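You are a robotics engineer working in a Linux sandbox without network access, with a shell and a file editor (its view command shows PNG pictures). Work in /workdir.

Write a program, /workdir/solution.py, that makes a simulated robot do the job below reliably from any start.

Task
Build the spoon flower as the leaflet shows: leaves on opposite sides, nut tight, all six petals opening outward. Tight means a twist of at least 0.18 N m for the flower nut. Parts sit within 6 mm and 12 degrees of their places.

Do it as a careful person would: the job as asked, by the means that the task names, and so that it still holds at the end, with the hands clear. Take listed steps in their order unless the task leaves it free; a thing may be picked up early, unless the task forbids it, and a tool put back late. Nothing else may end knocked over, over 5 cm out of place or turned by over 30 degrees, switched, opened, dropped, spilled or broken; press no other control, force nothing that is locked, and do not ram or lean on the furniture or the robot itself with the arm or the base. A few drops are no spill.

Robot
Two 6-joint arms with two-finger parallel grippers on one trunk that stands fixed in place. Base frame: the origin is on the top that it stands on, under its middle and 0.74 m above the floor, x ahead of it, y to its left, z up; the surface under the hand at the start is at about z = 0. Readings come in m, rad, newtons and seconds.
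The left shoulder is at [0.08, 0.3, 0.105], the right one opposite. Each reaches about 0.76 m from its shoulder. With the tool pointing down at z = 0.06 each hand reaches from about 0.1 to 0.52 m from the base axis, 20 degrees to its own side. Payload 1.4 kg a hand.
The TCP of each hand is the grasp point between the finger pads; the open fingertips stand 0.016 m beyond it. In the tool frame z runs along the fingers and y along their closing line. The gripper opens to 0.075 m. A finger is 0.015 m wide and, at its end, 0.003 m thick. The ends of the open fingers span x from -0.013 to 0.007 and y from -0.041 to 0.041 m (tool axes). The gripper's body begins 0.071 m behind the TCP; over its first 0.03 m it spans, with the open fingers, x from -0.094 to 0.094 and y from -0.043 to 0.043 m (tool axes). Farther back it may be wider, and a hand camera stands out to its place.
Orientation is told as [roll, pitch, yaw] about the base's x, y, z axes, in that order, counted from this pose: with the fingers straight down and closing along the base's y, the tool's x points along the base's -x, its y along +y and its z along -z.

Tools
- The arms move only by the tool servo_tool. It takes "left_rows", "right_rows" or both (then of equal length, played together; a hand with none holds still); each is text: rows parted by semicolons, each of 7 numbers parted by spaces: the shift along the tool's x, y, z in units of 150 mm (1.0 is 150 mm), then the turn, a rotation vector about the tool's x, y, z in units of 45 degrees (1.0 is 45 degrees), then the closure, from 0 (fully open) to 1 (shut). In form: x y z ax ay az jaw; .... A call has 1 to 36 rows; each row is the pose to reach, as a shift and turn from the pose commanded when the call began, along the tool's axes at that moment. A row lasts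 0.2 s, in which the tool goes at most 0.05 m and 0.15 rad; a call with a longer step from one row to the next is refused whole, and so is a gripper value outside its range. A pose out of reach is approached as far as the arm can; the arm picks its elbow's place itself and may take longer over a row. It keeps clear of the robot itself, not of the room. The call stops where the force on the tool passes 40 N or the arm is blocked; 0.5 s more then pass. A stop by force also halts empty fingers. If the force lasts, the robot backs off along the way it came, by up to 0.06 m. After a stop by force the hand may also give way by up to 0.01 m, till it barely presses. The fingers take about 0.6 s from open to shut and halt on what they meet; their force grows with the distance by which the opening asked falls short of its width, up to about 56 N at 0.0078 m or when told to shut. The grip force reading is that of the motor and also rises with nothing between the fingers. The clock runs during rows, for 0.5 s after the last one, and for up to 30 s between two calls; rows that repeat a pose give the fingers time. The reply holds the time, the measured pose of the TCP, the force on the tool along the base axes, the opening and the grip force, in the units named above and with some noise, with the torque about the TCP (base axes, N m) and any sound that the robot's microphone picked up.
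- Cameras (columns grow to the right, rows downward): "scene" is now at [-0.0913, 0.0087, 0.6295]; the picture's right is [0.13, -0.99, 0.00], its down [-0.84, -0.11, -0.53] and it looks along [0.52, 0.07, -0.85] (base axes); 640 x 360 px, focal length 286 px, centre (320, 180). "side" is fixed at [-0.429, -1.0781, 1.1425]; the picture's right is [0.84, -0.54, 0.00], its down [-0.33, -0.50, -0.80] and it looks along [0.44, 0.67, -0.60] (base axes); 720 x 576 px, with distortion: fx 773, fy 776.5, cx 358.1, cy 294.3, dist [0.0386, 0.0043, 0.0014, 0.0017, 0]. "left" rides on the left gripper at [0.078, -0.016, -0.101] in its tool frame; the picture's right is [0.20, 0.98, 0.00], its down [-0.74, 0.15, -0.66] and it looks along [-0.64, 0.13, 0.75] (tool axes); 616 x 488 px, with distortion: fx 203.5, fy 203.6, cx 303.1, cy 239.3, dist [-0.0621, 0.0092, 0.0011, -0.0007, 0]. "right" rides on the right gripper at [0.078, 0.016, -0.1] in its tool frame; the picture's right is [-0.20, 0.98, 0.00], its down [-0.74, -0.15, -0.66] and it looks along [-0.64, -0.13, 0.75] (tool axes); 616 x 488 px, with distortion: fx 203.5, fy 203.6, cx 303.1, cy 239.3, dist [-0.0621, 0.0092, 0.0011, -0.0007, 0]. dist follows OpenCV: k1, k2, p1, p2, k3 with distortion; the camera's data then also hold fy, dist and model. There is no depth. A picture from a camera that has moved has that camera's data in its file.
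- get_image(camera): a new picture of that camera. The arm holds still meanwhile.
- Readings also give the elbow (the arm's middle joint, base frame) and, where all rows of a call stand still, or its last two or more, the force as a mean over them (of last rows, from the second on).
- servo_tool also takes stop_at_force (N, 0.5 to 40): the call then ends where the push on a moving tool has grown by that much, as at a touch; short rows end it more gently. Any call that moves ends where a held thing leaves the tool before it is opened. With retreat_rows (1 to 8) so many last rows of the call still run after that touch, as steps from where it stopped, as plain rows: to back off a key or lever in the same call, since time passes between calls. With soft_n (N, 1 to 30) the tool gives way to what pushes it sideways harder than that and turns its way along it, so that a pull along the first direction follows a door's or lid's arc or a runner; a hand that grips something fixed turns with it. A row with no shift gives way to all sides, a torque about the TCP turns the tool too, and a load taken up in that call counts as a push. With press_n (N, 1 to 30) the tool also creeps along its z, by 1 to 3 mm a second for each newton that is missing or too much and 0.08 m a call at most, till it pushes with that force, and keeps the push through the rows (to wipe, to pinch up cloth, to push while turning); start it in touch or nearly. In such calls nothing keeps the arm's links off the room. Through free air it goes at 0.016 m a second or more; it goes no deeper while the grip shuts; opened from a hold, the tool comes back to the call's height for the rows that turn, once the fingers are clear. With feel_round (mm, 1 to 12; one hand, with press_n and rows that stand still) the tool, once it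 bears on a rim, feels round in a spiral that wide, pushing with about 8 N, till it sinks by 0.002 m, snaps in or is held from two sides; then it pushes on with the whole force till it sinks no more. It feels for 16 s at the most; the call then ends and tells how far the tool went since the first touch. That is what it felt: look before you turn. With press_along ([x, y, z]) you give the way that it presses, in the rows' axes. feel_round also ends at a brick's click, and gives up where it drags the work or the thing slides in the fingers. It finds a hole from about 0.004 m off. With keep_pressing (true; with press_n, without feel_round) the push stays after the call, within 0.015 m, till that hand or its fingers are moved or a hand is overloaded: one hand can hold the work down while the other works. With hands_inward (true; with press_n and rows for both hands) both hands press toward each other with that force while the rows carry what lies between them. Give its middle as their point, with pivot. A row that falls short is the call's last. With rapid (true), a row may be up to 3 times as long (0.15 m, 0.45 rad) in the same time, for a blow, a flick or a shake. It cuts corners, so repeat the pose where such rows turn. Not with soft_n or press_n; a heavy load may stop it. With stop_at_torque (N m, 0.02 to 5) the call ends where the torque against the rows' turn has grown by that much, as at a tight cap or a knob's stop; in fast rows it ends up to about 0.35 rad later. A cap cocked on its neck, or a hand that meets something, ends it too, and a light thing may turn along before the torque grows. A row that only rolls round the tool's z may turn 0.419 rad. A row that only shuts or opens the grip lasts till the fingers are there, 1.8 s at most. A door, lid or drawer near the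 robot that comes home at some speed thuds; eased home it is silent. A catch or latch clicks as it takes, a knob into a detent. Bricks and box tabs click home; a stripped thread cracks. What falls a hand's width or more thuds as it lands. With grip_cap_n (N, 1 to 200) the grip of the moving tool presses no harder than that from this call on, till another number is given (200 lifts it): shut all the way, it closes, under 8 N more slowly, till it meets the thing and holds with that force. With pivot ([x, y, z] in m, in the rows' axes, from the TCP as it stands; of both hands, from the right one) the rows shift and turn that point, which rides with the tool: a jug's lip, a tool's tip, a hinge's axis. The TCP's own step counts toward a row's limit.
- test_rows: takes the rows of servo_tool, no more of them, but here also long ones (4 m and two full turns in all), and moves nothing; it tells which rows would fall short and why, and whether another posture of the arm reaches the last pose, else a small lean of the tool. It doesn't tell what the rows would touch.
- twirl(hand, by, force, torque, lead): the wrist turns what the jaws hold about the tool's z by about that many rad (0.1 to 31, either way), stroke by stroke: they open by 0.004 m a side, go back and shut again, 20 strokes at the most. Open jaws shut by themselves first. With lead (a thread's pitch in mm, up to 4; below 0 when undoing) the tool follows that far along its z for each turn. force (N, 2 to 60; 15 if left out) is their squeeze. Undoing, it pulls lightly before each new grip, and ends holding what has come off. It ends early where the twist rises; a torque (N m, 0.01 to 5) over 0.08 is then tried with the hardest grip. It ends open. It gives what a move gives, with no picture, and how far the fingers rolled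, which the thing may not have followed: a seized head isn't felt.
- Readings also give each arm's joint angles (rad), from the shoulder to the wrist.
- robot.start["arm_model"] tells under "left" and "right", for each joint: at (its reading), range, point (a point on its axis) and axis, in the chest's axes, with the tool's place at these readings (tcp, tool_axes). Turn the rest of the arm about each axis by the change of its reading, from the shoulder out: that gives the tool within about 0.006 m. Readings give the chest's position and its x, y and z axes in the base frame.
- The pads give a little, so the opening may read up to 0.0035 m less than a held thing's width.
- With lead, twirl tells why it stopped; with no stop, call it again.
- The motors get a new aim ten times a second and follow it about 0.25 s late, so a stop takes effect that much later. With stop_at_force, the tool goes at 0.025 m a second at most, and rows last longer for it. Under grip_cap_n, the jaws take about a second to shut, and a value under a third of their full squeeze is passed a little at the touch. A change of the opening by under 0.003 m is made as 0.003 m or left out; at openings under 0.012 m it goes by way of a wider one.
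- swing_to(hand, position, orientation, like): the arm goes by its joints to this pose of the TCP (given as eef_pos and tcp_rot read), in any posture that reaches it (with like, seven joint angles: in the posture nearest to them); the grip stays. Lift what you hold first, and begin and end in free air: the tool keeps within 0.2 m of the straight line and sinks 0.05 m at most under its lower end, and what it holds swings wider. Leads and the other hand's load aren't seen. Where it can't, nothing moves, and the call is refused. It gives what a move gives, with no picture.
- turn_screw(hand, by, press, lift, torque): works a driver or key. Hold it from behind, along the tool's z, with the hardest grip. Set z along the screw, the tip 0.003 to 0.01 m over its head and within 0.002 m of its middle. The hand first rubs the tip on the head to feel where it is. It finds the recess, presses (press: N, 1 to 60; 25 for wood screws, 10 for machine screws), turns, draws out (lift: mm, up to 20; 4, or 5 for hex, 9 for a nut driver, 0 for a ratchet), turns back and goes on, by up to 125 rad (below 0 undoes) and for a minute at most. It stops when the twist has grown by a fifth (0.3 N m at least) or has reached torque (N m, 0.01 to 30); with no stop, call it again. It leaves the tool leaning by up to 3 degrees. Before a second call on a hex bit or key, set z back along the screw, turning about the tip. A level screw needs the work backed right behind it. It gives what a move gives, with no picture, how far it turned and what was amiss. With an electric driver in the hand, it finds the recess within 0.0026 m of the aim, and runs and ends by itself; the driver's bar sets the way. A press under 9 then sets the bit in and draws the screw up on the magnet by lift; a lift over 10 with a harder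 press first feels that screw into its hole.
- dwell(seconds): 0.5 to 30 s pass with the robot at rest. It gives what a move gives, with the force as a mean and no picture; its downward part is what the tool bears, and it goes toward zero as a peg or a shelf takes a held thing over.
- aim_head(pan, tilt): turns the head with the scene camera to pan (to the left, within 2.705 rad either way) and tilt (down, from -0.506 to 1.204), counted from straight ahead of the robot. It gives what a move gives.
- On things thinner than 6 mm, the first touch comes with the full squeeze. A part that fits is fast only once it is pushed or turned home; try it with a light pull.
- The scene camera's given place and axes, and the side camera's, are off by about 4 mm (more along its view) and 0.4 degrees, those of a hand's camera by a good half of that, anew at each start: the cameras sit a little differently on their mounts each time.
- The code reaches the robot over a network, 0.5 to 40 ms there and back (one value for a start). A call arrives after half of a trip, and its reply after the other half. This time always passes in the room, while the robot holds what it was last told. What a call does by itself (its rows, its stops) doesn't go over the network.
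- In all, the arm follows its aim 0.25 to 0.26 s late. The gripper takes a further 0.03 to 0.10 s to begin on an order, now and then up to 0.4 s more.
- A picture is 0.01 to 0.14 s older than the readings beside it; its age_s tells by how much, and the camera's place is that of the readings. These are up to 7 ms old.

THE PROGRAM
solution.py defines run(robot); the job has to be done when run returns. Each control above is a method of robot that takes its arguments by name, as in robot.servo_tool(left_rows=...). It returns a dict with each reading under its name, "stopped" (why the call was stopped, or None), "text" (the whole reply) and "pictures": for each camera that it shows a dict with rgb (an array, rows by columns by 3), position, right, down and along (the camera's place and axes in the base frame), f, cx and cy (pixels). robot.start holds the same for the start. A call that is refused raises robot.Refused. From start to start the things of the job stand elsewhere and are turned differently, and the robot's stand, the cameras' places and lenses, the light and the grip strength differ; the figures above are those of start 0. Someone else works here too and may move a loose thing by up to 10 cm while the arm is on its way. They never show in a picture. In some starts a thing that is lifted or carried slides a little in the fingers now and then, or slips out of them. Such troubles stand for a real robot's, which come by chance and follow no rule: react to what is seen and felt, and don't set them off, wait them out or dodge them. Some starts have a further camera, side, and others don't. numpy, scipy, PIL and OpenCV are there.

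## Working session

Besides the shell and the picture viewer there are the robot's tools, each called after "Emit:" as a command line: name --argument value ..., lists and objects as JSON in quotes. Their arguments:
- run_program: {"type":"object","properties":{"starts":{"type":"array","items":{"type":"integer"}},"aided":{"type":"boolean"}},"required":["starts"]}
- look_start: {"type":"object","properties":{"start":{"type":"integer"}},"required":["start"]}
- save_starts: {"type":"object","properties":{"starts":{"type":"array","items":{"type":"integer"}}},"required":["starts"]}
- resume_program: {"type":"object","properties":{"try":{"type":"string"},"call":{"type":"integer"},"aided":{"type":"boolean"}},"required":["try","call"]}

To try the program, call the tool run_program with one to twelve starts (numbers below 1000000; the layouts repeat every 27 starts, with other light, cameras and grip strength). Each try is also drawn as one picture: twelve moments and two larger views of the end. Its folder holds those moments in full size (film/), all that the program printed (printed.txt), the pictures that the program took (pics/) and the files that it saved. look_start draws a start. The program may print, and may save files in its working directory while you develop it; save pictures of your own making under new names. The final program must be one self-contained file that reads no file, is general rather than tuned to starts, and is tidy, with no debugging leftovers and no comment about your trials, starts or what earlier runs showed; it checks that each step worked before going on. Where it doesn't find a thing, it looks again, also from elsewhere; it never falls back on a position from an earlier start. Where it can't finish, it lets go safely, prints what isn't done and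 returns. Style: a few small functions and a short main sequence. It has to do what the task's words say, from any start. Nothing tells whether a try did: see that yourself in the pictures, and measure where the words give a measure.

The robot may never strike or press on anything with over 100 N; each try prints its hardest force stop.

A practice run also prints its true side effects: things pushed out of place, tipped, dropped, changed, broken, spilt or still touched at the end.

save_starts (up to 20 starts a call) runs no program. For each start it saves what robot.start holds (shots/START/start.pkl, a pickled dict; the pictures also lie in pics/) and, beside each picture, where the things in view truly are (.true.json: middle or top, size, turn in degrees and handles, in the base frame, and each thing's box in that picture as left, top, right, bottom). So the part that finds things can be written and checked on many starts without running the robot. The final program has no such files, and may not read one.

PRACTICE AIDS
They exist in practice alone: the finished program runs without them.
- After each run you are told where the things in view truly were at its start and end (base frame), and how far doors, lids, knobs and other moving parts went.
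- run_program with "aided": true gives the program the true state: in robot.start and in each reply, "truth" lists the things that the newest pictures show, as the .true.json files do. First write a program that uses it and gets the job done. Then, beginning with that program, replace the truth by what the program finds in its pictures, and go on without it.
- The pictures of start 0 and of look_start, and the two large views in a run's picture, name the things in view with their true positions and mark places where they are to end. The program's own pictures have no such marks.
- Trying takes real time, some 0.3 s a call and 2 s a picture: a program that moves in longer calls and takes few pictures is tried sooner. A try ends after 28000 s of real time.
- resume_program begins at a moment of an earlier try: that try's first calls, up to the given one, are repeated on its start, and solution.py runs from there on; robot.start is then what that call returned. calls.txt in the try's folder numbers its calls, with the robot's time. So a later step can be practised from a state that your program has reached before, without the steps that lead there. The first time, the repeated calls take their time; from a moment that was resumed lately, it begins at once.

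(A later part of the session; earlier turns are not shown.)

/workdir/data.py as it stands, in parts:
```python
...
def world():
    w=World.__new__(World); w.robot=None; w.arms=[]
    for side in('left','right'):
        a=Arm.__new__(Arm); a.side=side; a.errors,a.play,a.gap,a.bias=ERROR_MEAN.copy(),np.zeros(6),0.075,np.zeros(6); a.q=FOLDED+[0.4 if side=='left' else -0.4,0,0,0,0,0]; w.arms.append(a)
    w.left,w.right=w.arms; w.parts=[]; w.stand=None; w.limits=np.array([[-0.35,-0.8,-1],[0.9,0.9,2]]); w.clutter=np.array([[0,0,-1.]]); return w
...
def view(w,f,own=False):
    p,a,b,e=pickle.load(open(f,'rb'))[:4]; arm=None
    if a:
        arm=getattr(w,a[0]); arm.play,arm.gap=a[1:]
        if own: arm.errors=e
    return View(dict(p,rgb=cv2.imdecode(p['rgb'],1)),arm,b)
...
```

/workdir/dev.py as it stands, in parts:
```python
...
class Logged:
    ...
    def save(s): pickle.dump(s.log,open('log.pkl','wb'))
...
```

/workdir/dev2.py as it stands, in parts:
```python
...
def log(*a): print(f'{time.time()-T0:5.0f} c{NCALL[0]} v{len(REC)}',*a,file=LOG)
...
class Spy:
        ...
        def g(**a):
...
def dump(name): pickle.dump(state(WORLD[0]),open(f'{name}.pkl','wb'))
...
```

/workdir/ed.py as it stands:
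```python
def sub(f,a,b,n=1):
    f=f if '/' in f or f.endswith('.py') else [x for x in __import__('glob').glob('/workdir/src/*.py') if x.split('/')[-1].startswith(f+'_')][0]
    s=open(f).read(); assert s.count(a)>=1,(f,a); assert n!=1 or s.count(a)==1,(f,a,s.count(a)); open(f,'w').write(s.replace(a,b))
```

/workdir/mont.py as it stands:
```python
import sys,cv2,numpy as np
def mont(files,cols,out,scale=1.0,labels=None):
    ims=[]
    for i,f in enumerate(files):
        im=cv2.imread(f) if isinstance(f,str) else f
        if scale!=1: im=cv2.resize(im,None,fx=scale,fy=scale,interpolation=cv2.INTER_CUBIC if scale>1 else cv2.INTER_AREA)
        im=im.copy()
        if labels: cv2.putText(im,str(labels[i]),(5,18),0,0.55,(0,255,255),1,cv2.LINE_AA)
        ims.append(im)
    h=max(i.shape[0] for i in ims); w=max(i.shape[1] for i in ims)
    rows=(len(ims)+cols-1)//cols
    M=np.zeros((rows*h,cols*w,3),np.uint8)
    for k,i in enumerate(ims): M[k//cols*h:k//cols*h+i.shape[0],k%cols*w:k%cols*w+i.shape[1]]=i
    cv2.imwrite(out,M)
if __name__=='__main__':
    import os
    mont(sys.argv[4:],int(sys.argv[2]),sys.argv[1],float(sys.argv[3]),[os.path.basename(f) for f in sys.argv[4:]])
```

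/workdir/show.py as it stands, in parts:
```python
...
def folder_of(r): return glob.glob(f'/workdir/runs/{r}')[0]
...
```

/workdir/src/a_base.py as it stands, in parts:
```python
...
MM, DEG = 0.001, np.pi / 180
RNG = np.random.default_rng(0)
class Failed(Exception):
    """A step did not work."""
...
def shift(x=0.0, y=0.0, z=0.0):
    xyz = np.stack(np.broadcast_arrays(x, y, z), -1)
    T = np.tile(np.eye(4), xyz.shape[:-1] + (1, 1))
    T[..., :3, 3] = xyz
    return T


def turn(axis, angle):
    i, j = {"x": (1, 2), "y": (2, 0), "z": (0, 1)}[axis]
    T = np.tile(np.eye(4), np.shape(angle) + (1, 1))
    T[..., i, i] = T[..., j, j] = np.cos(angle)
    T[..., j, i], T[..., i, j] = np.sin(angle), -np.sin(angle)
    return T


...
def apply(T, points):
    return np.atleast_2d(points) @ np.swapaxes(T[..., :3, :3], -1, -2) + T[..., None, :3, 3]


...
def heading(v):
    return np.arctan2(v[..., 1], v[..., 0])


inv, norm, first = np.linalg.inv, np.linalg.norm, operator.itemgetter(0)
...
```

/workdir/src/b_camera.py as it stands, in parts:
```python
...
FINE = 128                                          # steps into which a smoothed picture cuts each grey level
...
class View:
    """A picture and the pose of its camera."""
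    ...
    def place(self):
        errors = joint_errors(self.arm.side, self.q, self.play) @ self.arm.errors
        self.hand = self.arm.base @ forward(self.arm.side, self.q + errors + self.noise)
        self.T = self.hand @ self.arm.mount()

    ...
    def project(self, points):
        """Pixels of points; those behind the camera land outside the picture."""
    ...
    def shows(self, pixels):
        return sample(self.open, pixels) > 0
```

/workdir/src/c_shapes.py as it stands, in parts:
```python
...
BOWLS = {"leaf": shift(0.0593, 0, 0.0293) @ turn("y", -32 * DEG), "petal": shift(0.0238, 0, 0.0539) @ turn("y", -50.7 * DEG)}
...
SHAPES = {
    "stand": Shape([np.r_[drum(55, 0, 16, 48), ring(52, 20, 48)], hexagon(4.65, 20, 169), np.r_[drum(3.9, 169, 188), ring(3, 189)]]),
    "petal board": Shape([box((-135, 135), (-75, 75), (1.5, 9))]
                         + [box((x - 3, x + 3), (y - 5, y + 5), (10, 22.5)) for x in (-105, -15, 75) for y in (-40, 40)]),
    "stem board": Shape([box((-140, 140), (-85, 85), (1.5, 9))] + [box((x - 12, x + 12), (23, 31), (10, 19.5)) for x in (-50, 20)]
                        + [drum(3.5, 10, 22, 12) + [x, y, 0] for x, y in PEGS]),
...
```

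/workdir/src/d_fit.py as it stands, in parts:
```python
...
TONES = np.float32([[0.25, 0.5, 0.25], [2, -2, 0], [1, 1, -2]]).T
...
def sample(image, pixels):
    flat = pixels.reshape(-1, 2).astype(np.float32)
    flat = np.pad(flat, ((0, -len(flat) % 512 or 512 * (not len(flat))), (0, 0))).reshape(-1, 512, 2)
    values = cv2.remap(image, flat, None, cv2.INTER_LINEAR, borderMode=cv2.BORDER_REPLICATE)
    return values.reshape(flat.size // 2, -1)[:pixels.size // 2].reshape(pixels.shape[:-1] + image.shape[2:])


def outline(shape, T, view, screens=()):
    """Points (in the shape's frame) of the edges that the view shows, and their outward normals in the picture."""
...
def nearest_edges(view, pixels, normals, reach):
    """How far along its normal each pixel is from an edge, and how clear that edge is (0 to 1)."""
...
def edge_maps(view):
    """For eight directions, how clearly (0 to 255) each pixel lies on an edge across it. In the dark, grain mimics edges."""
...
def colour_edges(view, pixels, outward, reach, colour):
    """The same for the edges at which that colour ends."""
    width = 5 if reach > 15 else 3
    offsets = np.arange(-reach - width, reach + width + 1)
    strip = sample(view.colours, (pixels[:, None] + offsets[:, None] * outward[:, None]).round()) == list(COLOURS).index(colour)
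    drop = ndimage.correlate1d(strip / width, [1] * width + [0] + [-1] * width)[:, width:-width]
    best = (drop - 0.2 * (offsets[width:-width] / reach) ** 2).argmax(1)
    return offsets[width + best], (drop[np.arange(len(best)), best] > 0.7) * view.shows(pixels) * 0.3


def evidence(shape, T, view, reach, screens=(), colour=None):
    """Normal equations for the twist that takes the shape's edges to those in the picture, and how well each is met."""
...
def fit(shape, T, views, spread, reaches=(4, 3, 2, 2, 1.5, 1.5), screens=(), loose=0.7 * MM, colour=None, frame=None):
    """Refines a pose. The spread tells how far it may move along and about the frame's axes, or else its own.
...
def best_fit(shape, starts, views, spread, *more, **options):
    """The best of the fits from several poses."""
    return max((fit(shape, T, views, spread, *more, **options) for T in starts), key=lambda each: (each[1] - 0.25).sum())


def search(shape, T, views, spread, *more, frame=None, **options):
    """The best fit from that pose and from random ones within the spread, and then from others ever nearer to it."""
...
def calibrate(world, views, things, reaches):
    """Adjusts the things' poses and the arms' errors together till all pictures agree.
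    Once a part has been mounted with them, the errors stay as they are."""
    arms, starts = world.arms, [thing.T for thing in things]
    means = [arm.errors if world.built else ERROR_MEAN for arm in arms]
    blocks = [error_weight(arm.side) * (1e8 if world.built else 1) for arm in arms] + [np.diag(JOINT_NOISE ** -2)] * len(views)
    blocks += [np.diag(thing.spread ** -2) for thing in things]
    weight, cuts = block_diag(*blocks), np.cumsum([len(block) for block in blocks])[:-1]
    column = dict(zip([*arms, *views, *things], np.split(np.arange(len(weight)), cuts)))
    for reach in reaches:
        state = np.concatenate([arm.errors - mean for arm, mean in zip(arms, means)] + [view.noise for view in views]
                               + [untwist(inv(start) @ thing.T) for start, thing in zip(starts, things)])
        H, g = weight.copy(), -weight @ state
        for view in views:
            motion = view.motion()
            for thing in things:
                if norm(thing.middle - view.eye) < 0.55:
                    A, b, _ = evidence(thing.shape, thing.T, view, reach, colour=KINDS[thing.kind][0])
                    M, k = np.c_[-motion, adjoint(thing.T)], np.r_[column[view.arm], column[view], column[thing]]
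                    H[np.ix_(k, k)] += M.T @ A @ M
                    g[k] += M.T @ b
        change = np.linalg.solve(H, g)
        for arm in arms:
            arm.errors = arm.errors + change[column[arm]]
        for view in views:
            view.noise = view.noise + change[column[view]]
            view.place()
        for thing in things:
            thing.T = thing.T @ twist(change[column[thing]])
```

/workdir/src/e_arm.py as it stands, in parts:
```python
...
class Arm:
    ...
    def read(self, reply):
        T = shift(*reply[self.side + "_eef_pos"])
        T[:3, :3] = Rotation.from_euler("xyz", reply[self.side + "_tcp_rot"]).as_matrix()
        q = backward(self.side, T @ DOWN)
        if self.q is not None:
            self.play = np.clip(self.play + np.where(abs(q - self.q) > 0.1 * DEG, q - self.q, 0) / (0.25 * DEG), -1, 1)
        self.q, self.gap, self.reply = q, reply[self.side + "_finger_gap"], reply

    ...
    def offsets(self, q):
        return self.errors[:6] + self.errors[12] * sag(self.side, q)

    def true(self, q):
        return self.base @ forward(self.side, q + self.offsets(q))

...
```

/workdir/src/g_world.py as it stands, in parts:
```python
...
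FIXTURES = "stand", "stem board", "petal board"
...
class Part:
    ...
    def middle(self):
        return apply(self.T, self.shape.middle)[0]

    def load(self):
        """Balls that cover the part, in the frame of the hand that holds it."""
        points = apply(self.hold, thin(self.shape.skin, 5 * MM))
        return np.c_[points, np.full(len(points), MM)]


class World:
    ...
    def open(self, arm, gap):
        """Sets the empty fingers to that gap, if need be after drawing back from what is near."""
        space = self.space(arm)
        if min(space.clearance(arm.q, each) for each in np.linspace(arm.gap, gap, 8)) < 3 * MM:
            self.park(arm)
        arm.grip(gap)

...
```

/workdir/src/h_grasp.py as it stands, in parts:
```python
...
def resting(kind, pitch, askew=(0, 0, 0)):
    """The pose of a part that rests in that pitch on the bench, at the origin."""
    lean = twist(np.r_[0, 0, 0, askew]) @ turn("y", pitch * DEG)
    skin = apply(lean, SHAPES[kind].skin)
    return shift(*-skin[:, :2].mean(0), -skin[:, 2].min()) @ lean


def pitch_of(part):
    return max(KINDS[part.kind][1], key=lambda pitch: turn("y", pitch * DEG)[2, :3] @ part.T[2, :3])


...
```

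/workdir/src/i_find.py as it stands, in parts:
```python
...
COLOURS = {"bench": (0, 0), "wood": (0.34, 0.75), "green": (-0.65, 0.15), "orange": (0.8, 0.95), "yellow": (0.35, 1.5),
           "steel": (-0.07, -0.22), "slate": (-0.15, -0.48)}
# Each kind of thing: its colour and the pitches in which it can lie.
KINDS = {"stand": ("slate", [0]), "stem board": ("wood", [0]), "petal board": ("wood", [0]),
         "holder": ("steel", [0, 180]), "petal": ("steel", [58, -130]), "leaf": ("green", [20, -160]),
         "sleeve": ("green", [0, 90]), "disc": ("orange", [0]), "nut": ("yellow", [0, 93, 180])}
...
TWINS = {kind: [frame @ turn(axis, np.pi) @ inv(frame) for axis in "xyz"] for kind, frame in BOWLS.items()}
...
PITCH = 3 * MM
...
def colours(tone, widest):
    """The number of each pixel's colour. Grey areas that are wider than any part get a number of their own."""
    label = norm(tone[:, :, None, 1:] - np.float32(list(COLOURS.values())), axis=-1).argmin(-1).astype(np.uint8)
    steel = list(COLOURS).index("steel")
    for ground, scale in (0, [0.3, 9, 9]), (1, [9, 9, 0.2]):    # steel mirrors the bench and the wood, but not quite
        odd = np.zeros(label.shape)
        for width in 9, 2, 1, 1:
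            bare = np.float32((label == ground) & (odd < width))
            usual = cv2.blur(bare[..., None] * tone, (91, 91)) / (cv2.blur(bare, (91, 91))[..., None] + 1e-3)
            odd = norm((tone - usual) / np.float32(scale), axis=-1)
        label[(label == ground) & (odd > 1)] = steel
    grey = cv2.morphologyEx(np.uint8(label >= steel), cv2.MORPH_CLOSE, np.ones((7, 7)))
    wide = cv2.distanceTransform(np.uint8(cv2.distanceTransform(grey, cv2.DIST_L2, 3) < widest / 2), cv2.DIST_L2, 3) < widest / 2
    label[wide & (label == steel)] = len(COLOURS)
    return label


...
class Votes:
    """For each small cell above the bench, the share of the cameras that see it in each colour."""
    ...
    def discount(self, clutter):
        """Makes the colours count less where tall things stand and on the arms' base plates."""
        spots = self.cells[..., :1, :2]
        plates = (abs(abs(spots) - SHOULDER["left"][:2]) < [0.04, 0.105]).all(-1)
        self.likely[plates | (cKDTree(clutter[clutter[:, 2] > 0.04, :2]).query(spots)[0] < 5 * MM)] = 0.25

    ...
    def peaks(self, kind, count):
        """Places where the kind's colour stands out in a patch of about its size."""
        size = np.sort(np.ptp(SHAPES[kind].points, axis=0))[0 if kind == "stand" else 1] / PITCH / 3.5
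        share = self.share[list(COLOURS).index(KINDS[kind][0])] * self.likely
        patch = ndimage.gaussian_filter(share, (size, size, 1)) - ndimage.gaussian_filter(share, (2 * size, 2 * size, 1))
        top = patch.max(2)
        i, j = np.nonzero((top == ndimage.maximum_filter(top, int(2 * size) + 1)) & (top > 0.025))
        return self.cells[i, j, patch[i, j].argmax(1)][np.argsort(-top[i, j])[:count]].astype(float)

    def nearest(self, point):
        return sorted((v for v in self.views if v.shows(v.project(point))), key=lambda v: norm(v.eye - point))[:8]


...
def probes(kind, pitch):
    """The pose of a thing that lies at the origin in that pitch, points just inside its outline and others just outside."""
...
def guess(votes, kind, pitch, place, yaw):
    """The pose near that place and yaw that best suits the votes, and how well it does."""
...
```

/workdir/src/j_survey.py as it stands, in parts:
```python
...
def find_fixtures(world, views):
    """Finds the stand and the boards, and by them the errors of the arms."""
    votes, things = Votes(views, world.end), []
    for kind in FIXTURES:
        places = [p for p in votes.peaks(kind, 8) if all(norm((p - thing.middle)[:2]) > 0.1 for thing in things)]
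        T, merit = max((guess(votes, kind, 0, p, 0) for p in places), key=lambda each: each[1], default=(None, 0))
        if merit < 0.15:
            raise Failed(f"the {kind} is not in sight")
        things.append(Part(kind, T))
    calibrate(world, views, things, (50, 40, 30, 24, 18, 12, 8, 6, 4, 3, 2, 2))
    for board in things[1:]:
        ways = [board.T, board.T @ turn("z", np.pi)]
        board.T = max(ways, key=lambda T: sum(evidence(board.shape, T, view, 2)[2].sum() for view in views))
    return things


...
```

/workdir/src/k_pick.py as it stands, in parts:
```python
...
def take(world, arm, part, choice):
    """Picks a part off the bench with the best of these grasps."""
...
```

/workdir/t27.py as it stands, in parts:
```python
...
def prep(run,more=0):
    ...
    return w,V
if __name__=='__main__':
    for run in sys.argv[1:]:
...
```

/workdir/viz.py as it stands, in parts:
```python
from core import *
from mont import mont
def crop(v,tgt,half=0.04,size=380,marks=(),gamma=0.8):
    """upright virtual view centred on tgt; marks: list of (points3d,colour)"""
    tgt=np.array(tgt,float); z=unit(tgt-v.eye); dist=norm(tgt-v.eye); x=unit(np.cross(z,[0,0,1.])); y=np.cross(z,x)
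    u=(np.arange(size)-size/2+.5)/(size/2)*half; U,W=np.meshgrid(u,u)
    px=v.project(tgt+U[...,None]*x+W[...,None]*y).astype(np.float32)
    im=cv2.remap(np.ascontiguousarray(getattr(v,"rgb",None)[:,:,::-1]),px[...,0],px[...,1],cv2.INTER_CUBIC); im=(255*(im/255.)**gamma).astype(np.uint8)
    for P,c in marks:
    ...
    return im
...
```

View /workdir/v/a.png

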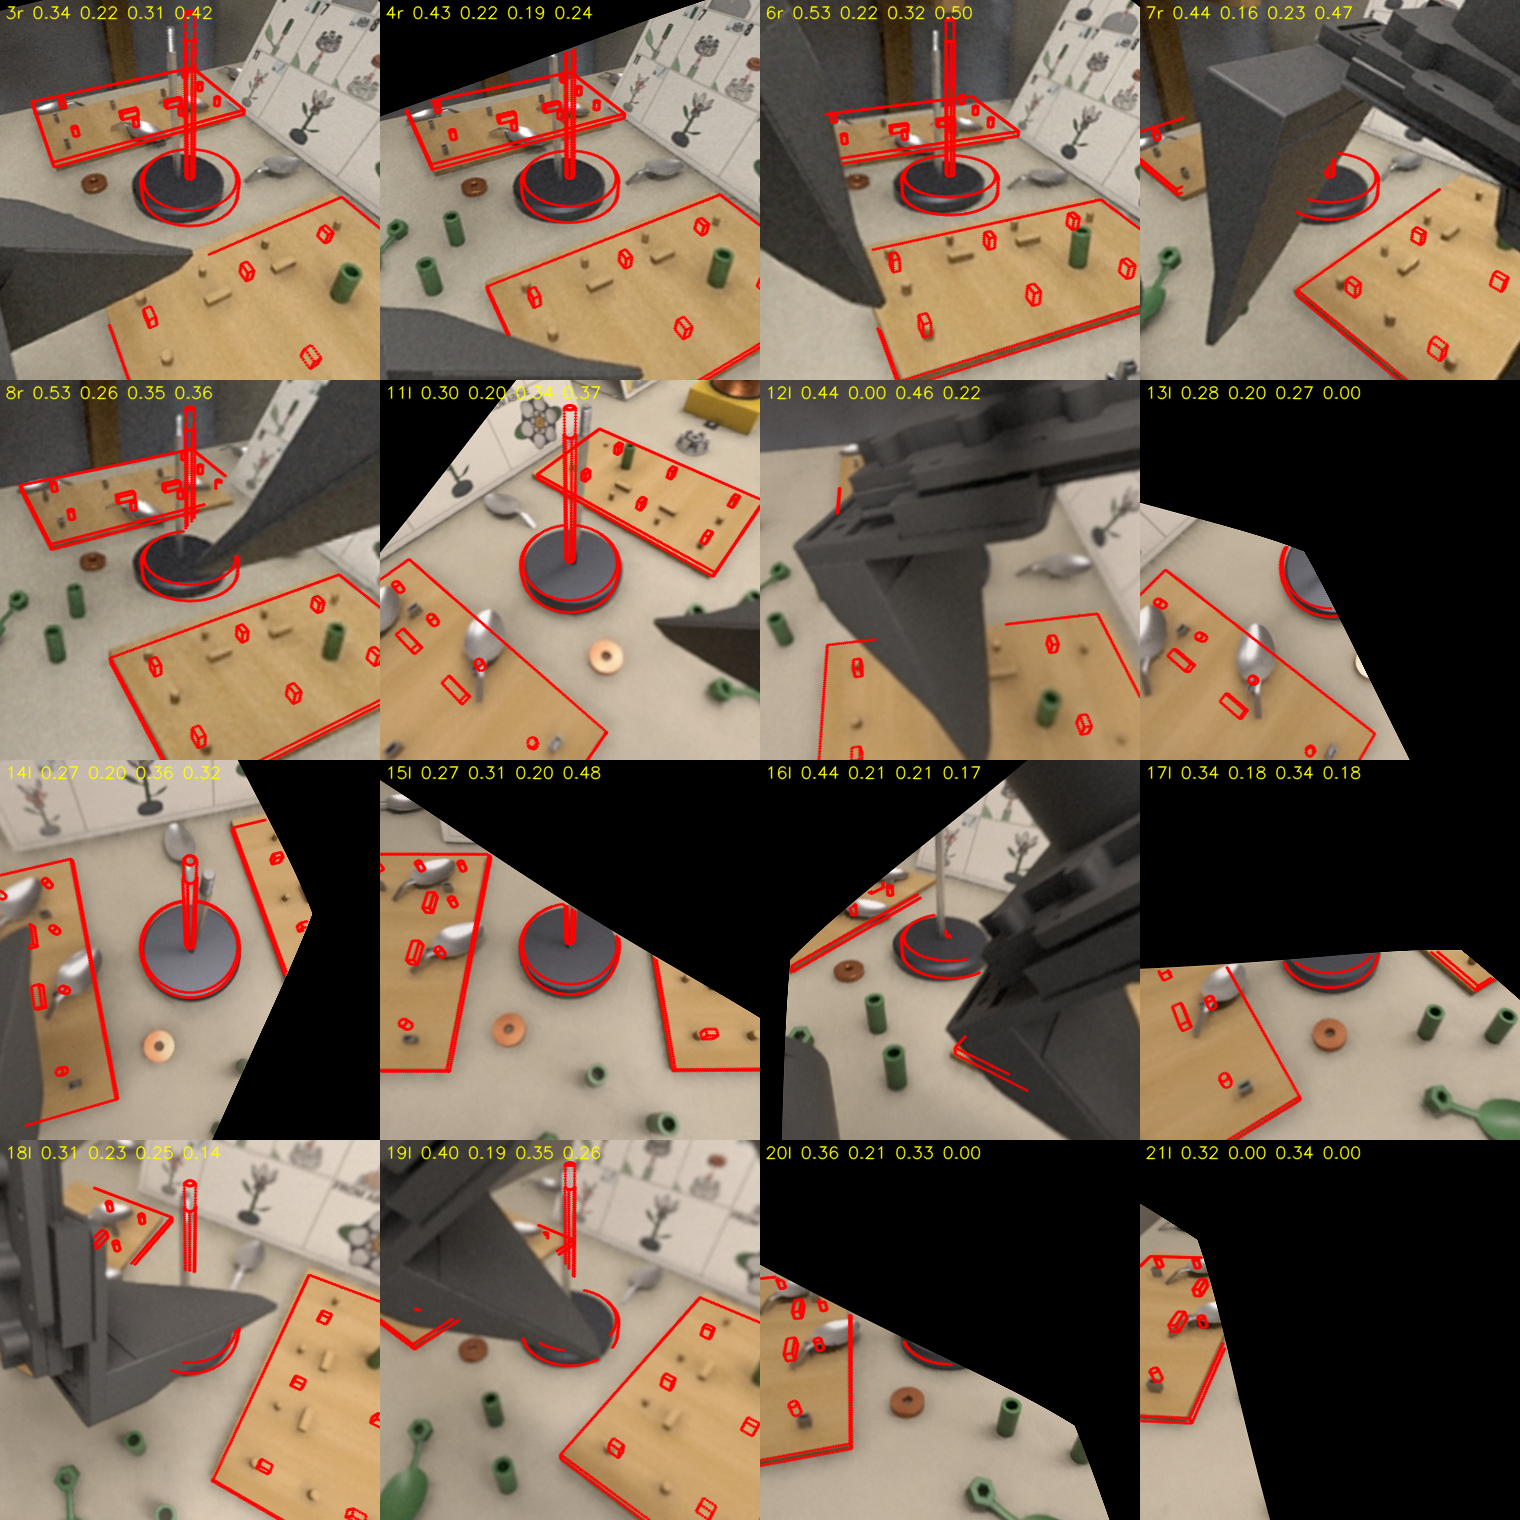

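```bash
cd /workdir; python3 - <<'E'
from ed import *
sub('d','''    strip = sample(view.colours, (pixels[:, None] + offsets[:, None] * outward[:, None]).round()) == list(COLOURS).index(colour)
''','''    strip = sample(view.colours, (pixels[:, None] + offsets[:, None] * outward[:, None]).round())
    strip = np.minimum(strip, STEEL) == min(list(COLOURS).index(colour), STEEL)     # all greys count as one
''')
sub('d','''evidence(thing.shape, thing.T, view, reach, colour=KINDS[thing.kind][0])''','''evidence(thing.shape, thing.T, view, reach, colour=KINDS[thing.kind][0] if reach > 12 else None)''')
sub('i','''# Each kind of thing: its colour''','''STEEL = list(COLOURS).index("steel")
# Each kind of thing: its colour''')
sub('i','''    steel = list(COLOURS).index("steel")
''','')
sub('i','''(odd > 1)] = steel
    grey = cv2.morphologyEx(np.uint8(label >= steel)''','''(odd > 1)] = STEEL
    grey = cv2.morphologyEx(np.uint8(label >= STEEL)''')
sub('i','(label == steel)]','(label == STEEL)]')
sub('j','''    """Finds the stand and the boards, and by them the errors of the arms."""
    votes, things = Votes(views, world.end), []
    for kind in FIXTURES:
        places = [p for p in votes.peaks(kind, 8) if all(norm((p - thing.middle)[:2]) > 0.1 for thing in things)]
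''','''    """Finds the stand and the boards, and by them the errors of the arms. The boards are much alike, so both ways are tried."""
    def score(kind, T):
        return np.concatenate([evidence(SHAPES[kind], T, view, 2)[2] for view in views]).mean()

    votes, poses, trials = Votes(views, world.end), [], []
    for kind in FIXTURES:
        places = [p for p in votes.peaks(kind, 8) if all(norm(p[:2] - T[:2, 3]) > 0.1 for T in poses)]
''')
sub('j','''        things.append(Part(kind, T))
    calibrate(world, views, things, (50, 40, 30, 24, 18, 12, 8, 6, 4, 3, 2, 2))
    for board in things[1:]:
        ways = [board.T, board.T @ turn("z", np.pi)]
        board.T = max(ways, key=lambda T: sum(evidence(board.shape, T, view, 2)[2].sum() for view in views))
    return things
''','''        poses.append(T)
    for reaches in (50, 40, 30, 24, 18), (24, 18):
        things = [Part(kind, T) for kind, T in zip(FIXTURES, poses)]
        calibrate(world, views, things, reaches + (12, 8, 4, 3, 2))
        for thing in things:
            thing.score, thing.T = max(((score(thing.kind, T), T) for T in thing.T @ turn("z", [0, np.pi])), key=first)
        trials.append(things)
        poses = [things[k].T for k in (0, 2, 1)]
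    things = max(trials, key=lambda things: sum(thing.score for thing in things))
    calibrate(world, views, things, (18, 12, 8, 6, 4, 3, 2, 2))
    if min(score(thing.kind, thing.T) for thing in things) < 0.3:
        raise Failed("the pictures of the stand and the boards do not agree")
    return things
''')
E
cat > t29.py <<'E'
"""find_fixtures on the first tour of runs"""
from show import *
import re
for run in sys.argv[1:]:
    f=folder_of(run); w=world(); w.built={}; V=[]; ends=[int(m) for m in re.findall(r' v(\d+) +tour',open(f+'/log.txt').read())]; T={}
    for n in range(1,ends[0]):
        p,a,b,e,S=pickle.load(open(f'{f}/view{n}.pkl','rb'))
        if not a: continue
        arm=getattr(w,a[0]); arm.play,arm.gap=a[1:]; w.end=S['end']; T.update({t['name']:t for t in S['truth'] or []})
        V.append(View(dict(p,rgb=cv2.imdecode(p['rgb'],1)),arm,b))
    t=time.process_time()
    try: P=find_fixtures(w,V)
    except Failed as e: print(run,e); continue
    pickle.dump(([a.errors for a in w.arms],[v.noise for v in V],[(p.kind,p.T) for p in P]),open(f'/tmp/prep_{run}.pkl','wb'))
    print(run,round(time.process_time()-t),*[f"| {np.round((p.T[:2,3]-T[k]['centre'][:2])/MM) if k in T else ''} {heading(p.T[:3,0])/DEG:.0f} {p.score:.2f} {np.mean([x for v in V for x in evidence(p.shape,p.T,v,2)[2]]):.2f}" for p,k in zip(P,('flower stand','stem parts board','petal board'))],flush=True)
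E
export OMP_NUM_THREADS=1; (timeout 570 python3 t29.py 052_start{38,48,28,29,31,32,33} 051_start{28,29,31} & timeout 570 python3 t29.py 052_start{34,35,49} 051_start{32,33,34,35,48,49}; wait)
```

```text
052_start34 16 | [-2.  2.] 150 0.64 0.67 | [-3.  1.] -0 0.68 0.68 | [-2.  2.] -0 0.63 0.64
052_start38 18 | [-3.  0.] 78 0.59 0.61 | [-4. -0.] 0 0.73 0.73 | [-3.  1.] -0 0.62 0.62
052_start35 17 | [-3. -1.] -147 0.60 0.62 | [-3. -1.] 0 0.69 0.69 | [-5. -1.] 0 0.63 0.62
052_start48 17 | [-3. -1.] 32 0.57 0.59 | [-4. -2.] 0 0.63 0.65 | [-5. -1.] -3 0.57 0.54
052_start49 16 | [-2. -1.] -91 0.59 0.59 | [-2. -1.] 0 0.66 0.66 | [-2. -0.] -0 0.65 0.62
052_start28 17 | [-2. -0.] 90 0.63 0.63 | [-2. -1.] 3 0.71 0.71 | [-3.  0.] 0 0.63 0.64
051_start32 18 | [-2.  1.] 94 0.65 0.66 | [-2.  0.] 2 0.69 0.70 | [-2.  1.] -1 0.63 0.64
052_start29 17 | [-3. -1.] -150 0.61 0.62 | [-2. -1.] 0 0.69 0.69 | [-4. -0.] -4 0.66 0.66
052_start31 15 | [-1. -0.] 154 0.63 0.64 | [-0. -1.] 3 0.69 0.69 | [-2.  0.] 0 0.62 0.62
051_start33 17 | [-2.  1.] -148 0.63 0.66 | [-2.  0.] 0 0.67 0.67 | [-2.  1.] 6 0.62 0.63
051_start34 15 | [-1.  1.] 87 0.65 0.64 | [-1.  0.] -0 0.70 0.70 | [-1.  1.] -0 0.58 0.60
052_start32 18 | [-1.  1.] 88 0.65 0.66 | [-2.  1.] 2 0.69 0.69 | [-2.  1.] -1 0.65 0.65
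051_start35 17 | [-3. -1.] -148 0.63 0.62 | [-2. -1.] 0 0.68 0.69 | [-6. -0.] 0 0.57 0.58
052_start33 18 | [-0.  1.] 91 0.63 0.66 | [-1.  1.] 0 0.67 0.68 | [-1.  1.] 6 0.60 0.60
051_start48 18 | [-5. -0.] -90 0.56 0.57 | [-4. -1.] 0 0.65 0.65 |  -2 0.53 0.48
051_start28 19 | [-2. -0.] 151 0.56 0.64 | [-2. -1.] 3 0.68 0.72 | [-3.  0.] 0 0.53 0.62
051_start49 16 | [-1. -1.] -118 0.61 0.57 | [-1. -1.] 0 0.67 0.67 | [-3. -0.] 0 0.66 0.65
051_start29 16 | [-1. -1.] 91 0.61 0.62 | [-1. -1.] 0 0.68 0.68 |  -4 0.64 0.64
051_start31 15 | [-1.  0.] -95 0.63 0.57 | [-1. -0.] 3 0.68 0.68 | [-63.  61.] 90 0.40 0.39
```

```bash
cd /workdir; python3 - <<'E'
from ed import *
sub('i','''        share = self.share[list(COLOURS).index(KINDS[kind][0])] * self.likely
''','''        share = self.share[list(COLOURS).index(KINDS[kind][0]), ..., :6 if kind in FIXTURES else None] * self.likely
''')
sub('j','''max((guess(votes, kind, 0, p, 0) for p in places), key''','''max((guess(votes, kind, 0, p, yaw) for p in places for yaw in (0, np.pi / 2)),
                       key''')
sub('j','for thing in things) < 0.3:','for thing in things) < 0.42:')
E
cat > t30.py <<'E'
from show import *
import re
for run in sys.argv[1:]:
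    f=folder_of(run); w=world(); w.built={}; V=[]; ends=[int(m) for m in re.findall(r' v(\d+) +tour',open(f+'/log.txt').read())]; T={}
    for n in range(1,ends[0]):
        p,a,b,e,S=pickle.load(open(f'{f}/view{n}.pkl','rb'))
        if not a: continue
        arm=getattr(w,a[0]); arm.play,arm.gap=a[1:]; w.end=S['end']; T.update({t['name']:t for t in S['truth'] or []})
        V.append(View(dict(p,rgb=cv2.imdecode(p['rgb'],1)),arm,b))
    Q=Votes(V,w.end); out=[]
    for kind in 'stand','petal board':
        G=sorted([(*guess(Q,kind,0,p,0),p) for p in Q.peaks(kind,8)],key=lambda g:-g[1])[:2+(kind!='stand')]
        out+=[f"{kind[0]} {((g[0][:2,3]-[0.36,w.end-0.305])/MM).round()}{(g[2]-g[0][:3,3])[:2].__mul__(1000).round()} {heading(g[0][:3,0])/DEG*(kind!='stand'):.0f} {g[1]:.2f}" for g in G]
    print(run,*out,flush=True)
E
export OMP_NUM_THREADS=1; (timeout 570 python3 t30.py 052_start{38,48,28,29,31,32,33} 051_start{28,29,31} & timeout 570 python3 t30.py 052_start{34,35,49} 051_start{32,33,34,35,48,49}; wait) | tr -s ' '
```

```text
052_start34 s [ -7. -11.][2. 1.] -0 0.33 s [ 65. 381.][ 20. -46.] -0 0.04 p [ 4. 182.][-54. -3.] -2 0.51 p [ 11. -209.][50. -5.] -1 0.35 p [ 7. -208.][-60. 24.] -1 0.35
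052_start38 s [ 4. -14.][-3. 13.] 0 0.32 s [-438. 352.][ 28. -17.] 0 0.06 p [ 22. 181.][-69. -5.] 1 0.39 p [ 2. -173.][-55. -5.] 0 0.34 p [-248. 393.][-54. -58.] 4 0.20
052_start35 s [-4. 9.][-4. -4.] 0 0.43 s [ 12. -610.][-20. 15.] -0 0.11 p [ -24. -165.][-74. -1.] -3 0.49 p [ -18. -166.][79. 9.] 2 0.48 p [ 10. 171.][21. -1.] -3 0.26
052_start48 s [ 2. -23.][-1. 16.] -0 0.32 s [132. 360.][ -5. -25.] -0 0.08 p [ 27. 177.][-62. -1.] -4 0.51 p [ 12. -188.][43. -2.] -1 0.44 p [-319. 368.][ 8. -33.] -1 0.14
052_start49 s [ 10. -32.][-6. 1.] -0 0.34 s [-350. -602.][6. 7.] 0 0.17 p [ 44. 156.][ 50. -16.] -1 0.38 p [ 8. -204.][-64. -1.] -1 0.38 p [ 9. -203.][52. -5.] 1 0.37
052_start28 s [6. 0.][-5. -4.] -0 0.35 s [-408. 366.][ -2. -31.] -0 0.12 p [ 20. -170.][47. 7.] 4 0.43 p [ 14. 178.][-67. -8.] 1 0.39 p [-445. 357.][ 35. -22.] 1 0.23
051_start32 s [-55. -20.][-1. 7.] -0 0.57 s [ 56. 372.][ 11. -37.] -0 0.13 p [ -43. -172.][59. -6.] -1 0.51 p [ -41. -171.][-66. -7.] -2 0.50 p [-30. 170.][43. 0.] -4 0.42
052_start29 s [-7. 2.][-1. -9.] 0 0.36 s [-345. 356.][ 10. -21.] 0 0.07 p [ 14. -178.][-79. -6.] 1 0.46 p [ 15. -181.][70. -6.] -0 0.44 p [ 28. 166.][-57. 1.] -3 0.38
052_start31 s [4. 3.][-3. -1.] -0 0.45 s [120. 372.][-17. -37.] -0 0.03 p [ 12. 195.][70. -7.] -2 0.41 p [ 8. 195.][-67. -10.] -1 0.40 p [ 25. -174.][ 51. -10.] -1 0.39
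051_start33 s [-45. 0.][ -2. -10.] -0 0.36 s [-379. -86.][ 23. -26.] 0 0.12 p [ -29. -216.][54. 20.] 3 0.38 p [ -26. -214.][-75. 18.] 5 0.38 p [-42. 169.][-38. -26.] 6 0.35
052_start32 s [-56. -18.][-3. 2.] -0 0.53 s [103. 361.][-21. -26.] -0 0.13 p [ -41. -172.][54. -3.] 0 0.53 p [ -51. -172.][-56. -6.] -1 0.46 p [-21. 172.][40. 4.] -3 0.40
051_start34 s [ 4. 202.][0. 1.] -0 0.47 s [ -13. -487.][38. 9.] 0 0.13 p [13. 12.][-63. 20.] -1 0.35 p [15. 13.][46. 1.] -1 0.35 p [ 11. 395.][-34. -60.] 0 0.28
052_start33 s [-39. 2.][ -5. -15.] -0 0.40 s [ 55. 354.][ -3. -19.] -0 0.14 p [-27. 175.][-50. -35.] 4 0.37 p [ -31. -213.][-70. 17.] 4 0.36 p [ -30. -179.][ 52. -14.] 3 0.36
051_start35 s [-3. 9.][-5. -4.] 0 0.43 s [ 14. -611.][-31. 16.] -0 0.09 p [ -22. -163.][77. 6.] -1 0.49 p [ -22. -166.][-73. -3.] -3 0.49 p [ 9. 174.][22. -1.] -4 0.26
051_start28 s [ 2. 88.][ 2. -2.] 0 0.32 s [-447. 187.][37. 16.] -0 0.06 p [ 18. -90.][49. 8.] 4 0.44 p [ 14. 255.][-61. -13.] 4 0.26 p [ 47. -485.][-61. -2.] -89 0.09
051_start48 s [ -1. 169.][-1. 10.] -0 0.34 s [-432. -142.][ 22. -36.] -0 0.15 p [11. -1.][47. 0.] -1 0.43 p [ 23. 372.][-55. -37.] -1 0.21 p [ 4. -665.][-66. 70.] -90 0.20
051_start29 s [ 0. -19.][-2. 6.] -0 0.29 s [ 88. 364.][ 9. -29.] 0 0.07 p [ 10. -185.][69. -8.] -2 0.45 p [ 9. -182.][-74. -8.] 1 0.44 p [ 53. 159.][11. -7.] -2 0.39
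051_start49 s [ 10. -36.][-6. 5.] -0 0.32 s [-350. -605.][ 3. 10.] 0 0.15 p [ 8. -202.][ 41. -15.] -2 0.46 p [ 8. -201.][-61. -16.] -1 0.46 p [ 44. 151.][ 41. -17.] -1 0.37
051_start31 s [ 10. 113.][-6. 0.] -0 0.47 s [ -27. -616.][37. 21.] 0 0.07 p [ 25. -56.][39. -8.] 2 0.42 p [ 23. -57.][-76. 11.] -0 0.42 p [ 26. 312.][-85. 23.] 0 0.26
```

```bash
cd /workdir; cat > t31.py <<'E'
"""edge search prototype"""
from t27 import *
@functools.cache
def creases(kind):
    edges=SHAPES[kind].edges; edges=edges[(edges[:,2]*edges[:,3]).sum(1)<0.3]
    edges=edges[np.unique(np.round(edges[:,0]/(6*MM)),axis=0,return_index=True)[1]]
    return np.r_[edges[:,0],edges[:,0]+MM*edges[:,1]]
def lines(view):
    if not hasattr(view,'lines'):
        maps=np.array([cv2.pyrDown(cv2.GaussianBlur(np.float32(m),(0,0),SIG)) for m in edge_maps(view)])
        view.lines=np.int8((maps-maps.mean(0)).clip(-127,127))
    return view.lines
SIG=float(os.environ.get('SIG',1.5))
def trace(views,kind,T):
    points=np.float32(apply(T,creases(kind))); total=weight=0
    for v in views:
        a,b=np.split(v.project(points),2,1); d=np.round(heading(b-a)*8/np.pi+4).astype(int)%8; maps=lines(v)
        at=np.ravel_multi_index((d,*np.moveaxis(np.round(a/2).astype(int),-1,0)[::-1]),maps.shape,mode='clip'); ok=v.shows(a)
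        total=total+(maps.take(at)*ok).sum(1); weight=weight+ok.sum(1)
    return total/(weight+60)
def by_edges(views,kind,place,askew=0.12,N=4000):
    centre=apply(BOWLS[kind],[0,0,0])[0]; out=[]
    P=np.array([resting(kind,p) for p in KINDS[kind][1]]); P[:,:2,3]-=apply(P,centre)[:,0,:2]
    def jolt(T,scale):
        n=len(T); J=shift(*RNG.normal(0,scale*4*MM,(3,n))); J[:,:3,:3]=Rotation.from_rotvec(RNG.normal(0,scale*0.15,(n,3))).as_matrix()
        return T@shift(*centre)@J@shift(*-centre)
    T=shift(*RNG.uniform([-.022,-.022,0],[.022,.022,.012],(N,3)).T)@shift(*place[:2])@turn('z',RNG.uniform(0,2*np.pi,N))@RNG.choice(P,N)
    T=jolt(T,0.7)
    for scale,keep in (1,60),(0.7,40),(0.5,30),(0.35,20),(0.2,10):
        m=trace(views,kind,T); o=np.argsort(-m)[:keep]; T=np.r_[T[o],jolt(T[o].repeat(15,0),scale)]
    return T[0],m[o[0]]
if __name__=='__main__':
  print(len(creases('petal'))//2)
  for run in sys.argv[1:]:
    w,V=prep(run); Q=Votes(V,w.end); Q.discount(w.clutter); P=Q.peaks('petal',20); true=[p for p in w.true if p.kind=='petal']; out=[]; false=[]; t=time.process_time(); tt=0
    for i,p in enumerate(P):
        vs=Q.nearest(p)
        if len(vs)<2: continue
        t1=time.process_time(); T,m=by_edges(vs,'petal',p); tt+=time.process_time()-t1
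        T,met=best_fit(SHAPES['petal'],[T]+[T@x for x in TWINS['petal']],vs,[8*MM]*3+[10*DEG]*3,(5,4,3,2,2,1.5),loose=1.2*MM)
        near=min(true,key=lambda q:norm(apply(q.T,[.024,0,.054])[0,:2]-p[:2])); d=norm(apply(near.T,[.024,0,.054])[0,:2]-p[:2])
        e=norm(apply(T,SHAPES['petal'].points)-apply(near.T,SHAPES['petal'].points),axis=1).max()
        if d<0.03: out.append(f'{true.index(near)}#{i}:d{d/MM:.0f} m{m:.0f}/{trace(vs,"petal",near.T[None])[0]:.0f} s{met.mean()*100:.0f} e{e/MM:.0f}'+'!'*int(e>0.008))
        else: false.append((round(met.mean()*100),round(m)))
    print(run,f'{tt:.0f}/{time.process_time()-t:.0f}s',' | '.join(sorted(out)),'FALSE',sorted(false)[-3:],max(f[1] for f in false),flush=True)
E
export OMP_NUM_THREADS=1; (timeout 570 python3 t31.py 052_start{38,48,28,29,31} & timeout 570 python3 t31.py 052_start{32,33,34,35,49}; wait) | tr -s ' '
```

```text
49
052_start38 6/11s 0#7:d8 m13/13 s56 e2 | 1#5:d7 m13/11 s51 e5 | 2#1:d4 m13/12 s55 e2 | 3#3:d2 m13/10 s72 e4 | 4#2:d2 m12/12 s66 e2 | 5#4:d2 m15/14 s73 e2 FALSE [(38, 17), (41, 13), (46, 18)] 18
49
052_start32 7/12s 0#1:d2 m11/7 s71 e4 | 1#4:d4 m12/10 s76 e2 | 2#0:d4 m12/11 s60 e3 | 3#3:d5 m12/10 s63 e2 | 4#5:d7 m11/10 s59 e5 | 5#10:d9 m5/10 s25 e91! FALSE [(41, 15), (44, 16), (44, 16)] 16
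052_start48 6/11s 0#0:d7 m13/10 s72 e2 | 1#3:d9 m13/11 s60 e2 | 2#6:d3 m13/11 s35 e50! | 3#2:d13 m13/10 s59 e3 | 4#4:d8 m11/9 s54 e40! | 5#5:d1 m13/12 s62 e3 FALSE [(38, 16), (46, 14), (49, 21)] 21
052_start33 7/12s 0#5:d5 m11/10 s60 e4 | 1#4:d4 m12/8 s63 e3 | 2#2:d4 m11/5 s68 e15! | 3#3:d8 m14/13 s67 e3 | 4#6:d1 m10/-5 s33 e73! | 5#0:d1 m13/12 s67 e3 FALSE [(44, 15), (45, 16), (68, 13)] 18
052_start28 6/11s 0#7:d7 m11/8 s77 e2 | 1#3:d4 m11/10 s60 e5 | 2#1:d1 m12/12 s70 e3 | 3#11:d23 m11/7 s30 e68! | 4#2:d0 m12/10 s68 e3 FALSE [(45, 15), (49, 17), (50, 18)] 18
052_start34 5/10s 0#3:d5 m13/13 s74 e2 | 1#0:d1 m12/12 s65 e2 | 2#1:d1 m13/11 s65 e3 | 3#5:d5 m11/11 s74 e1 | 4#4:d5 m11/11 s46 e3 | 5#2:d2 m12/11 s68 e2 FALSE [(41, 19), (44, 16), (51, 20)] 20
052_start35 6/11s 0#3:d3 m11/9 s51 e4 | 1#2:d3 m11/9 s52 e7 | 2#4:d12 m8/7 s50 e4 | 3#6:d12 m12/10 s64 e5 | 4#1:d7 m12/12 s66 e2 | 5#5:d8 m12/10 s32 e54! FALSE [(39, 18), (42, 15), (43, 16)] 18
052_start29 7/12s 0#2:d9 m12/12 s60 e1 | 1#4:d11 m12/12 s59 e2 | 2#6:d7 m17/1 s44 e108! | 3#1:d10 m12/11 s46 e10! | 4#5:d18 m10/11 s69 e2 | 5#3:d2 m13/12 s63 e2 FALSE [(41, 15), (43, 13), (49, 19)] 19
052_start31 6/11s 0#2:d4 m11/9 s44 e6 | 1#0:d3 m13/11 s60 e2 | 2#1:d4 m10/4 s68 e23! | 3#5:d5 m11/8 s58 e3 | 4#6:d17 m12/2 s35 e101! | 5#4:d3 m13/11 s65 e3 FALSE [(34, 9), (34, 9), (42, 16)] 16
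052_start49 7/12s 0#6:d4 m14/2 s70 e46! | 1#0:d8 m12/12 s67 e3 | 2#4:d8 m11/10 s63 e1 | 3#2:d3 m11/10 s46 e8 | 4#1:d6 m12/11 s64 e3 | 5#5:d8 m12/11 s74 e3 FALSE [(41, 14), (41, 18), (46, 15)] 18
```

```bash
cd /workdir; python3 - <<'E'
s=open('t31.py').read()
s=s.replace("def lines(view):",'''POW=float(os.environ.get('POW',4)); FAINT=float(os.environ.get('FAINT',0.04)); CAP=float(os.environ.get('CAP',127))
def edge_maps2(view):
    tone=cv2.transform(np.log(view.smooth,dtype=np.float32),TONES.T); faint=FAINT**2+(2.6*FINE/view.smooth[...,1].astype(np.float32))**2
    y,x=np.mgrid[-2:3,-2:3]; S=[];K=[]
    for angle in np.arange(8)*np.pi/8:
        across,along=np.cos(angle)*x+np.sin(angle)*y,np.cos(angle)*y-np.sin(angle)*x
        kernel=across*np.exp(-across**2-along**2/4)
        sharp=cv2.transform(cv2.filter2D(tone,-1,kernel/(kernel*across).sum())**2,np.ones((1,3)))+1e-9
        S.append(sharp); K.append(cv2.dilate(sharp,np.uint8((abs(along)<0.6)&(abs(across)<1.5))))
    S,K=np.array(S),np.array(K); return 255*S/(S+faint)*(S/K)**2*(S/S.max(0))**POW
def lines(view):''').replace("for m in edge_maps(view)","for m in edge_maps2(view)").replace("clip(-127,127)","clip(-127,CAP)")
s=s.replace("true=[p for p in w.true if p.kind=='petal'];","true=[p for p in w.true if p.kind=='petal']; true=[next((q for q in w.final if q.kind=='petal' and norm(q.middle-p.middle)<0.009),p) for p in true];")
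s=s.replace("print(run,f'","print(sum('!' in o for o in out),run,f'").replace("' | '.join(sorted(out))","' | '.join(sorted(o for o in out if '!' in o or ALL))").replace("SIG=float","ALL=os.environ.get('ALL');SIG=float")
open('t31.py','w').write(s)
E
export OMP_NUM_THREADS=1; (timeout 570 python3 t31.py 052_start{38,48,28,29,31} & timeout 570 python3 t31.py 052_start{32,33,34,35,49}; wait) | tr -s ' '
```

```text
49
0 052_start38 6/11s FALSE [(42, 35), (43, 41), (45, 38)] 41
49
2 052_start32 7/13s 3#3:d5 m29/29 s51 e37! | 5#10:d9 m10/23 s25 e60! FALSE [(44, 30), (45, 34), (46, 7)] 34
1 052_start48 6/11s 4#4:d8 m23/23 s54 e38! FALSE [(42, 35), (43, 23), (50, 42)] 42
1 052_start33 6/11s 4#6:d6 m21/18 s37 e37! FALSE [(42, 32), (43, 26), (62, 38)] 43
0 052_start28 6/11s FALSE [(44, 32), (49, 36), (50, 37)] 37
0 052_start34 6/11s FALSE [(42, 29), (43, 32), (53, 39)] 39
1 052_start29 6/11s 2#6:d2 m36/20 s43 e85! FALSE [(44, 34), (45, 24), (46, 38)] 38
0 052_start35 6/11s FALSE [(36, 34), (45, 35), (49, 31)] 35
0 052_start31 6/11s FALSE [(39, 14), (40, 34), (43, 31)] 34
0 052_start49 7/12s FALSE [(40, 23), (45, 32), (45, 35)] 35
```

```bash
cd /workdir; cat > t32.py <<'E'
from t31 import *
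def features(Q,kind,T,vs):
    sh=SHAPES[kind]; T,met=fit(sh,T,vs,[8*MM]*3+[10*DEG]*3,(3,2,1.5),loose=1.2*MM); ch=[]
    for v in vs:
        pts,nrm=outline(sh,T,v); px=v.project(apply(T,pts))
        for o in(-6,-4,4,6):
            miss,clear=nearest_edges(v,px+o*nrm,nrm,1.5); ch.append(clear*np.exp(-0.5*(miss/0.6)**2))
    p=Part(kind,T); lying,inside,outside=probes(kind,pitch_of(p)); M=T@inv(lying); col=(Q.at(KINDS[kind][0],apply(M,inside))-Q.at(KINDS[kind][0],apply(M,outside))).mean()
    i,j=((p.middle-Q.cells[0,0,0])/PITCH).round().astype(int)[:2].clip(0,np.array(Q.likely.shape[:2])-1)
    return met.mean(),np.concatenate(ch).mean(),col,Q.likely[i,j,0],apply(T,sh.skin)[:,2].min()/MM,len(met)/len(vs)
if __name__=='__main__':
  R=[]
  for run in sys.argv[2:]:
    w,V=prep(run); Q=Votes(V,w.end); Q.discount(w.clutter); true=[p for p in w.true if p.kind=='petal']; true=[next((q for q in w.final if q.kind=='petal' and norm(q.middle-p.middle)<0.009),p) for p in true]
    for p in true:
        vs=Q.nearest(p.middle); T=search(p.shape,p.T,vs,[2*MM]*3+[3*DEG]*3,(5,4,3,2,2,1.5),loose=1.2*MM,frame=shift(*p.middle))[0]; R.append((1,*features(Q,'petal',T,vs),*p.middle[:2],int(run[-2:])))
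    for i,p in enumerate(Q.peaks('petal',20)):
        vs=Q.nearest(p)
        if len(vs)<2: continue
        T,m=by_edges(vs,'petal',p); T,met=best_fit(SHAPES['petal'],[T]+[T@x for x in TWINS['petal']],vs,[8*MM]*3+[10*DEG]*3,(5,4,3,2,2,1.5),loose=1.2*MM); c=Part('petal',T).middle
        if min(norm(c-q.middle) for q in true)>0.04: R.append((0,*features(Q,'petal',T,vs),*c[:2],int(run[-2:])))
  np.save(sys.argv[1],R)
E
export OMP_NUM_THREADS=1; (timeout 570 python3 t32.py /tmp/f1 052_start{38,48,28,29,31} & timeout 570 python3 t32.py /tmp/f2 052_start{32,33,34,35,49}; wait); python3 -c "
import numpy as np; np.set_printoptions(precision=2,suppress=True,linewidth=200)
R=np.r_[np.load('/tmp/f1.npy'),np.load('/tmp/f2.npy')]; T=R[R[:,0]==1][:,1:]; F=R[R[:,0]==0][:,1:]
print('score chance colour likely low n x y run'); print(np.median(T,0),np.median(F,0)); print(T[np.argsort(T[:,0]-T[:,1])[:8]]); print(F[np.argsort(-F[:,0])[:14]]); print(F[np.argsort(F[:,1]-F[:,0])[:8]])"
```

```text
score chance colour likely low n x y run
[  0.62   0.19   0.54   1.     0.06 133.31   0.29   0.44  33.5 ] [  0.34   0.19   0.01   1.    -3.72 138.5    0.52   0.1   33.  ]
[[  0.44   0.21   0.4    1.    -1.69 128.88   0.3    0.12  33.  ]
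 [  0.46   0.19   0.46   1.     0.96 139.12   0.47   0.31  31.  ]
 [  0.51   0.22   0.42   0.25  10.82 125.5    0.04   0.2   32.  ]
 [  0.48   0.18   0.5    1.    -1.54 139.5    0.13   0.42  35.  ]
 [  0.53   0.2    0.35   1.     9.33 143.5    0.48   0.4   35.  ]
 [  0.53   0.19   0.35   1.     0.49 128.88   0.49   0.36  29.  ]
 [  0.54   0.19   0.35   1.     1.2  147.38   0.43   0.47  35.  ]
 [  0.54   0.19   0.33   1.     0.71 139.12   0.4    0.58  31.  ]]
[[  0.65   0.18  -0.15   1.     4.75 125.75   0.41  -0.27  33.  ]
 [  0.49   0.25   0.06   0.25  12.99 100.5    0.09  -0.25  32.  ]
 [  0.48   0.25   0.08   0.25  -7.84 146.88   0.54   0.07  34.  ]
 [  0.48   0.24   0.03   0.25 -14.04 118.25   0.51  -0.46  33.  ]
 [  0.47   0.22   0.05   0.25  -8.75 135.5    0.55   0.24  48.  ]
 [  0.47   0.27   0.05   0.25  -5.35 150.     0.55  -0.14  28.  ]
 [  0.47   0.23   0.02   0.25  -0.94 147.38   0.54  -0.26  35.  ]
 [  0.46   0.29   0.02   0.25  -6.2  131.25   0.55  -0.16  29.  ]
 [  0.46   0.24  -0.01   1.     3.05 117.75   0.53  -0.14  29.  ]
 [  0.45   0.23   0.02   0.25  -5.81 141.5    0.54   0.01  34.  ]
 [  0.45   0.26   0.01   0.25 -12.57 139.62   0.56  -0.24  35.  ]
 [  0.45   0.24  -0.02   0.25   9.45 124.12   0.52   0.05  49.  ]
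 [  0.45   0.25  -0.03   0.25  -7.57 141.62   0.55  -0.06  38.  ]
 [  0.44   0.26  -0.     0.25  -6.8  152.12   0.55  -0.17  28.  ]]
[[  0.65   0.18  -0.15   1.     4.75 125.75   0.41  -0.27  33.  ]
 [  0.42   0.16  -0.01   1.   -15.92 158.12   0.71  -0.32  32.  ]
 [  0.37   0.12  -0.02   1.   -17.51 135.25   0.6    0.82  49.  ]
 [  0.47   0.22   0.05   0.25  -8.75 135.5    0.55   0.24  48.  ]
 [  0.37   0.12   0.     1.    -5.16 162.2    0.75   0.13  34.  ]
 [  0.35   0.1    0.06   0.25  -3.99 129.33  -0.06  -0.21  31.  ]
 [  0.49   0.25   0.06   0.25  12.99 100.5    0.09  -0.25  32.  ]
 [  0.35   0.11   0.01   1.     0.68 126.    -0.05   0.44  31.  ]]
```

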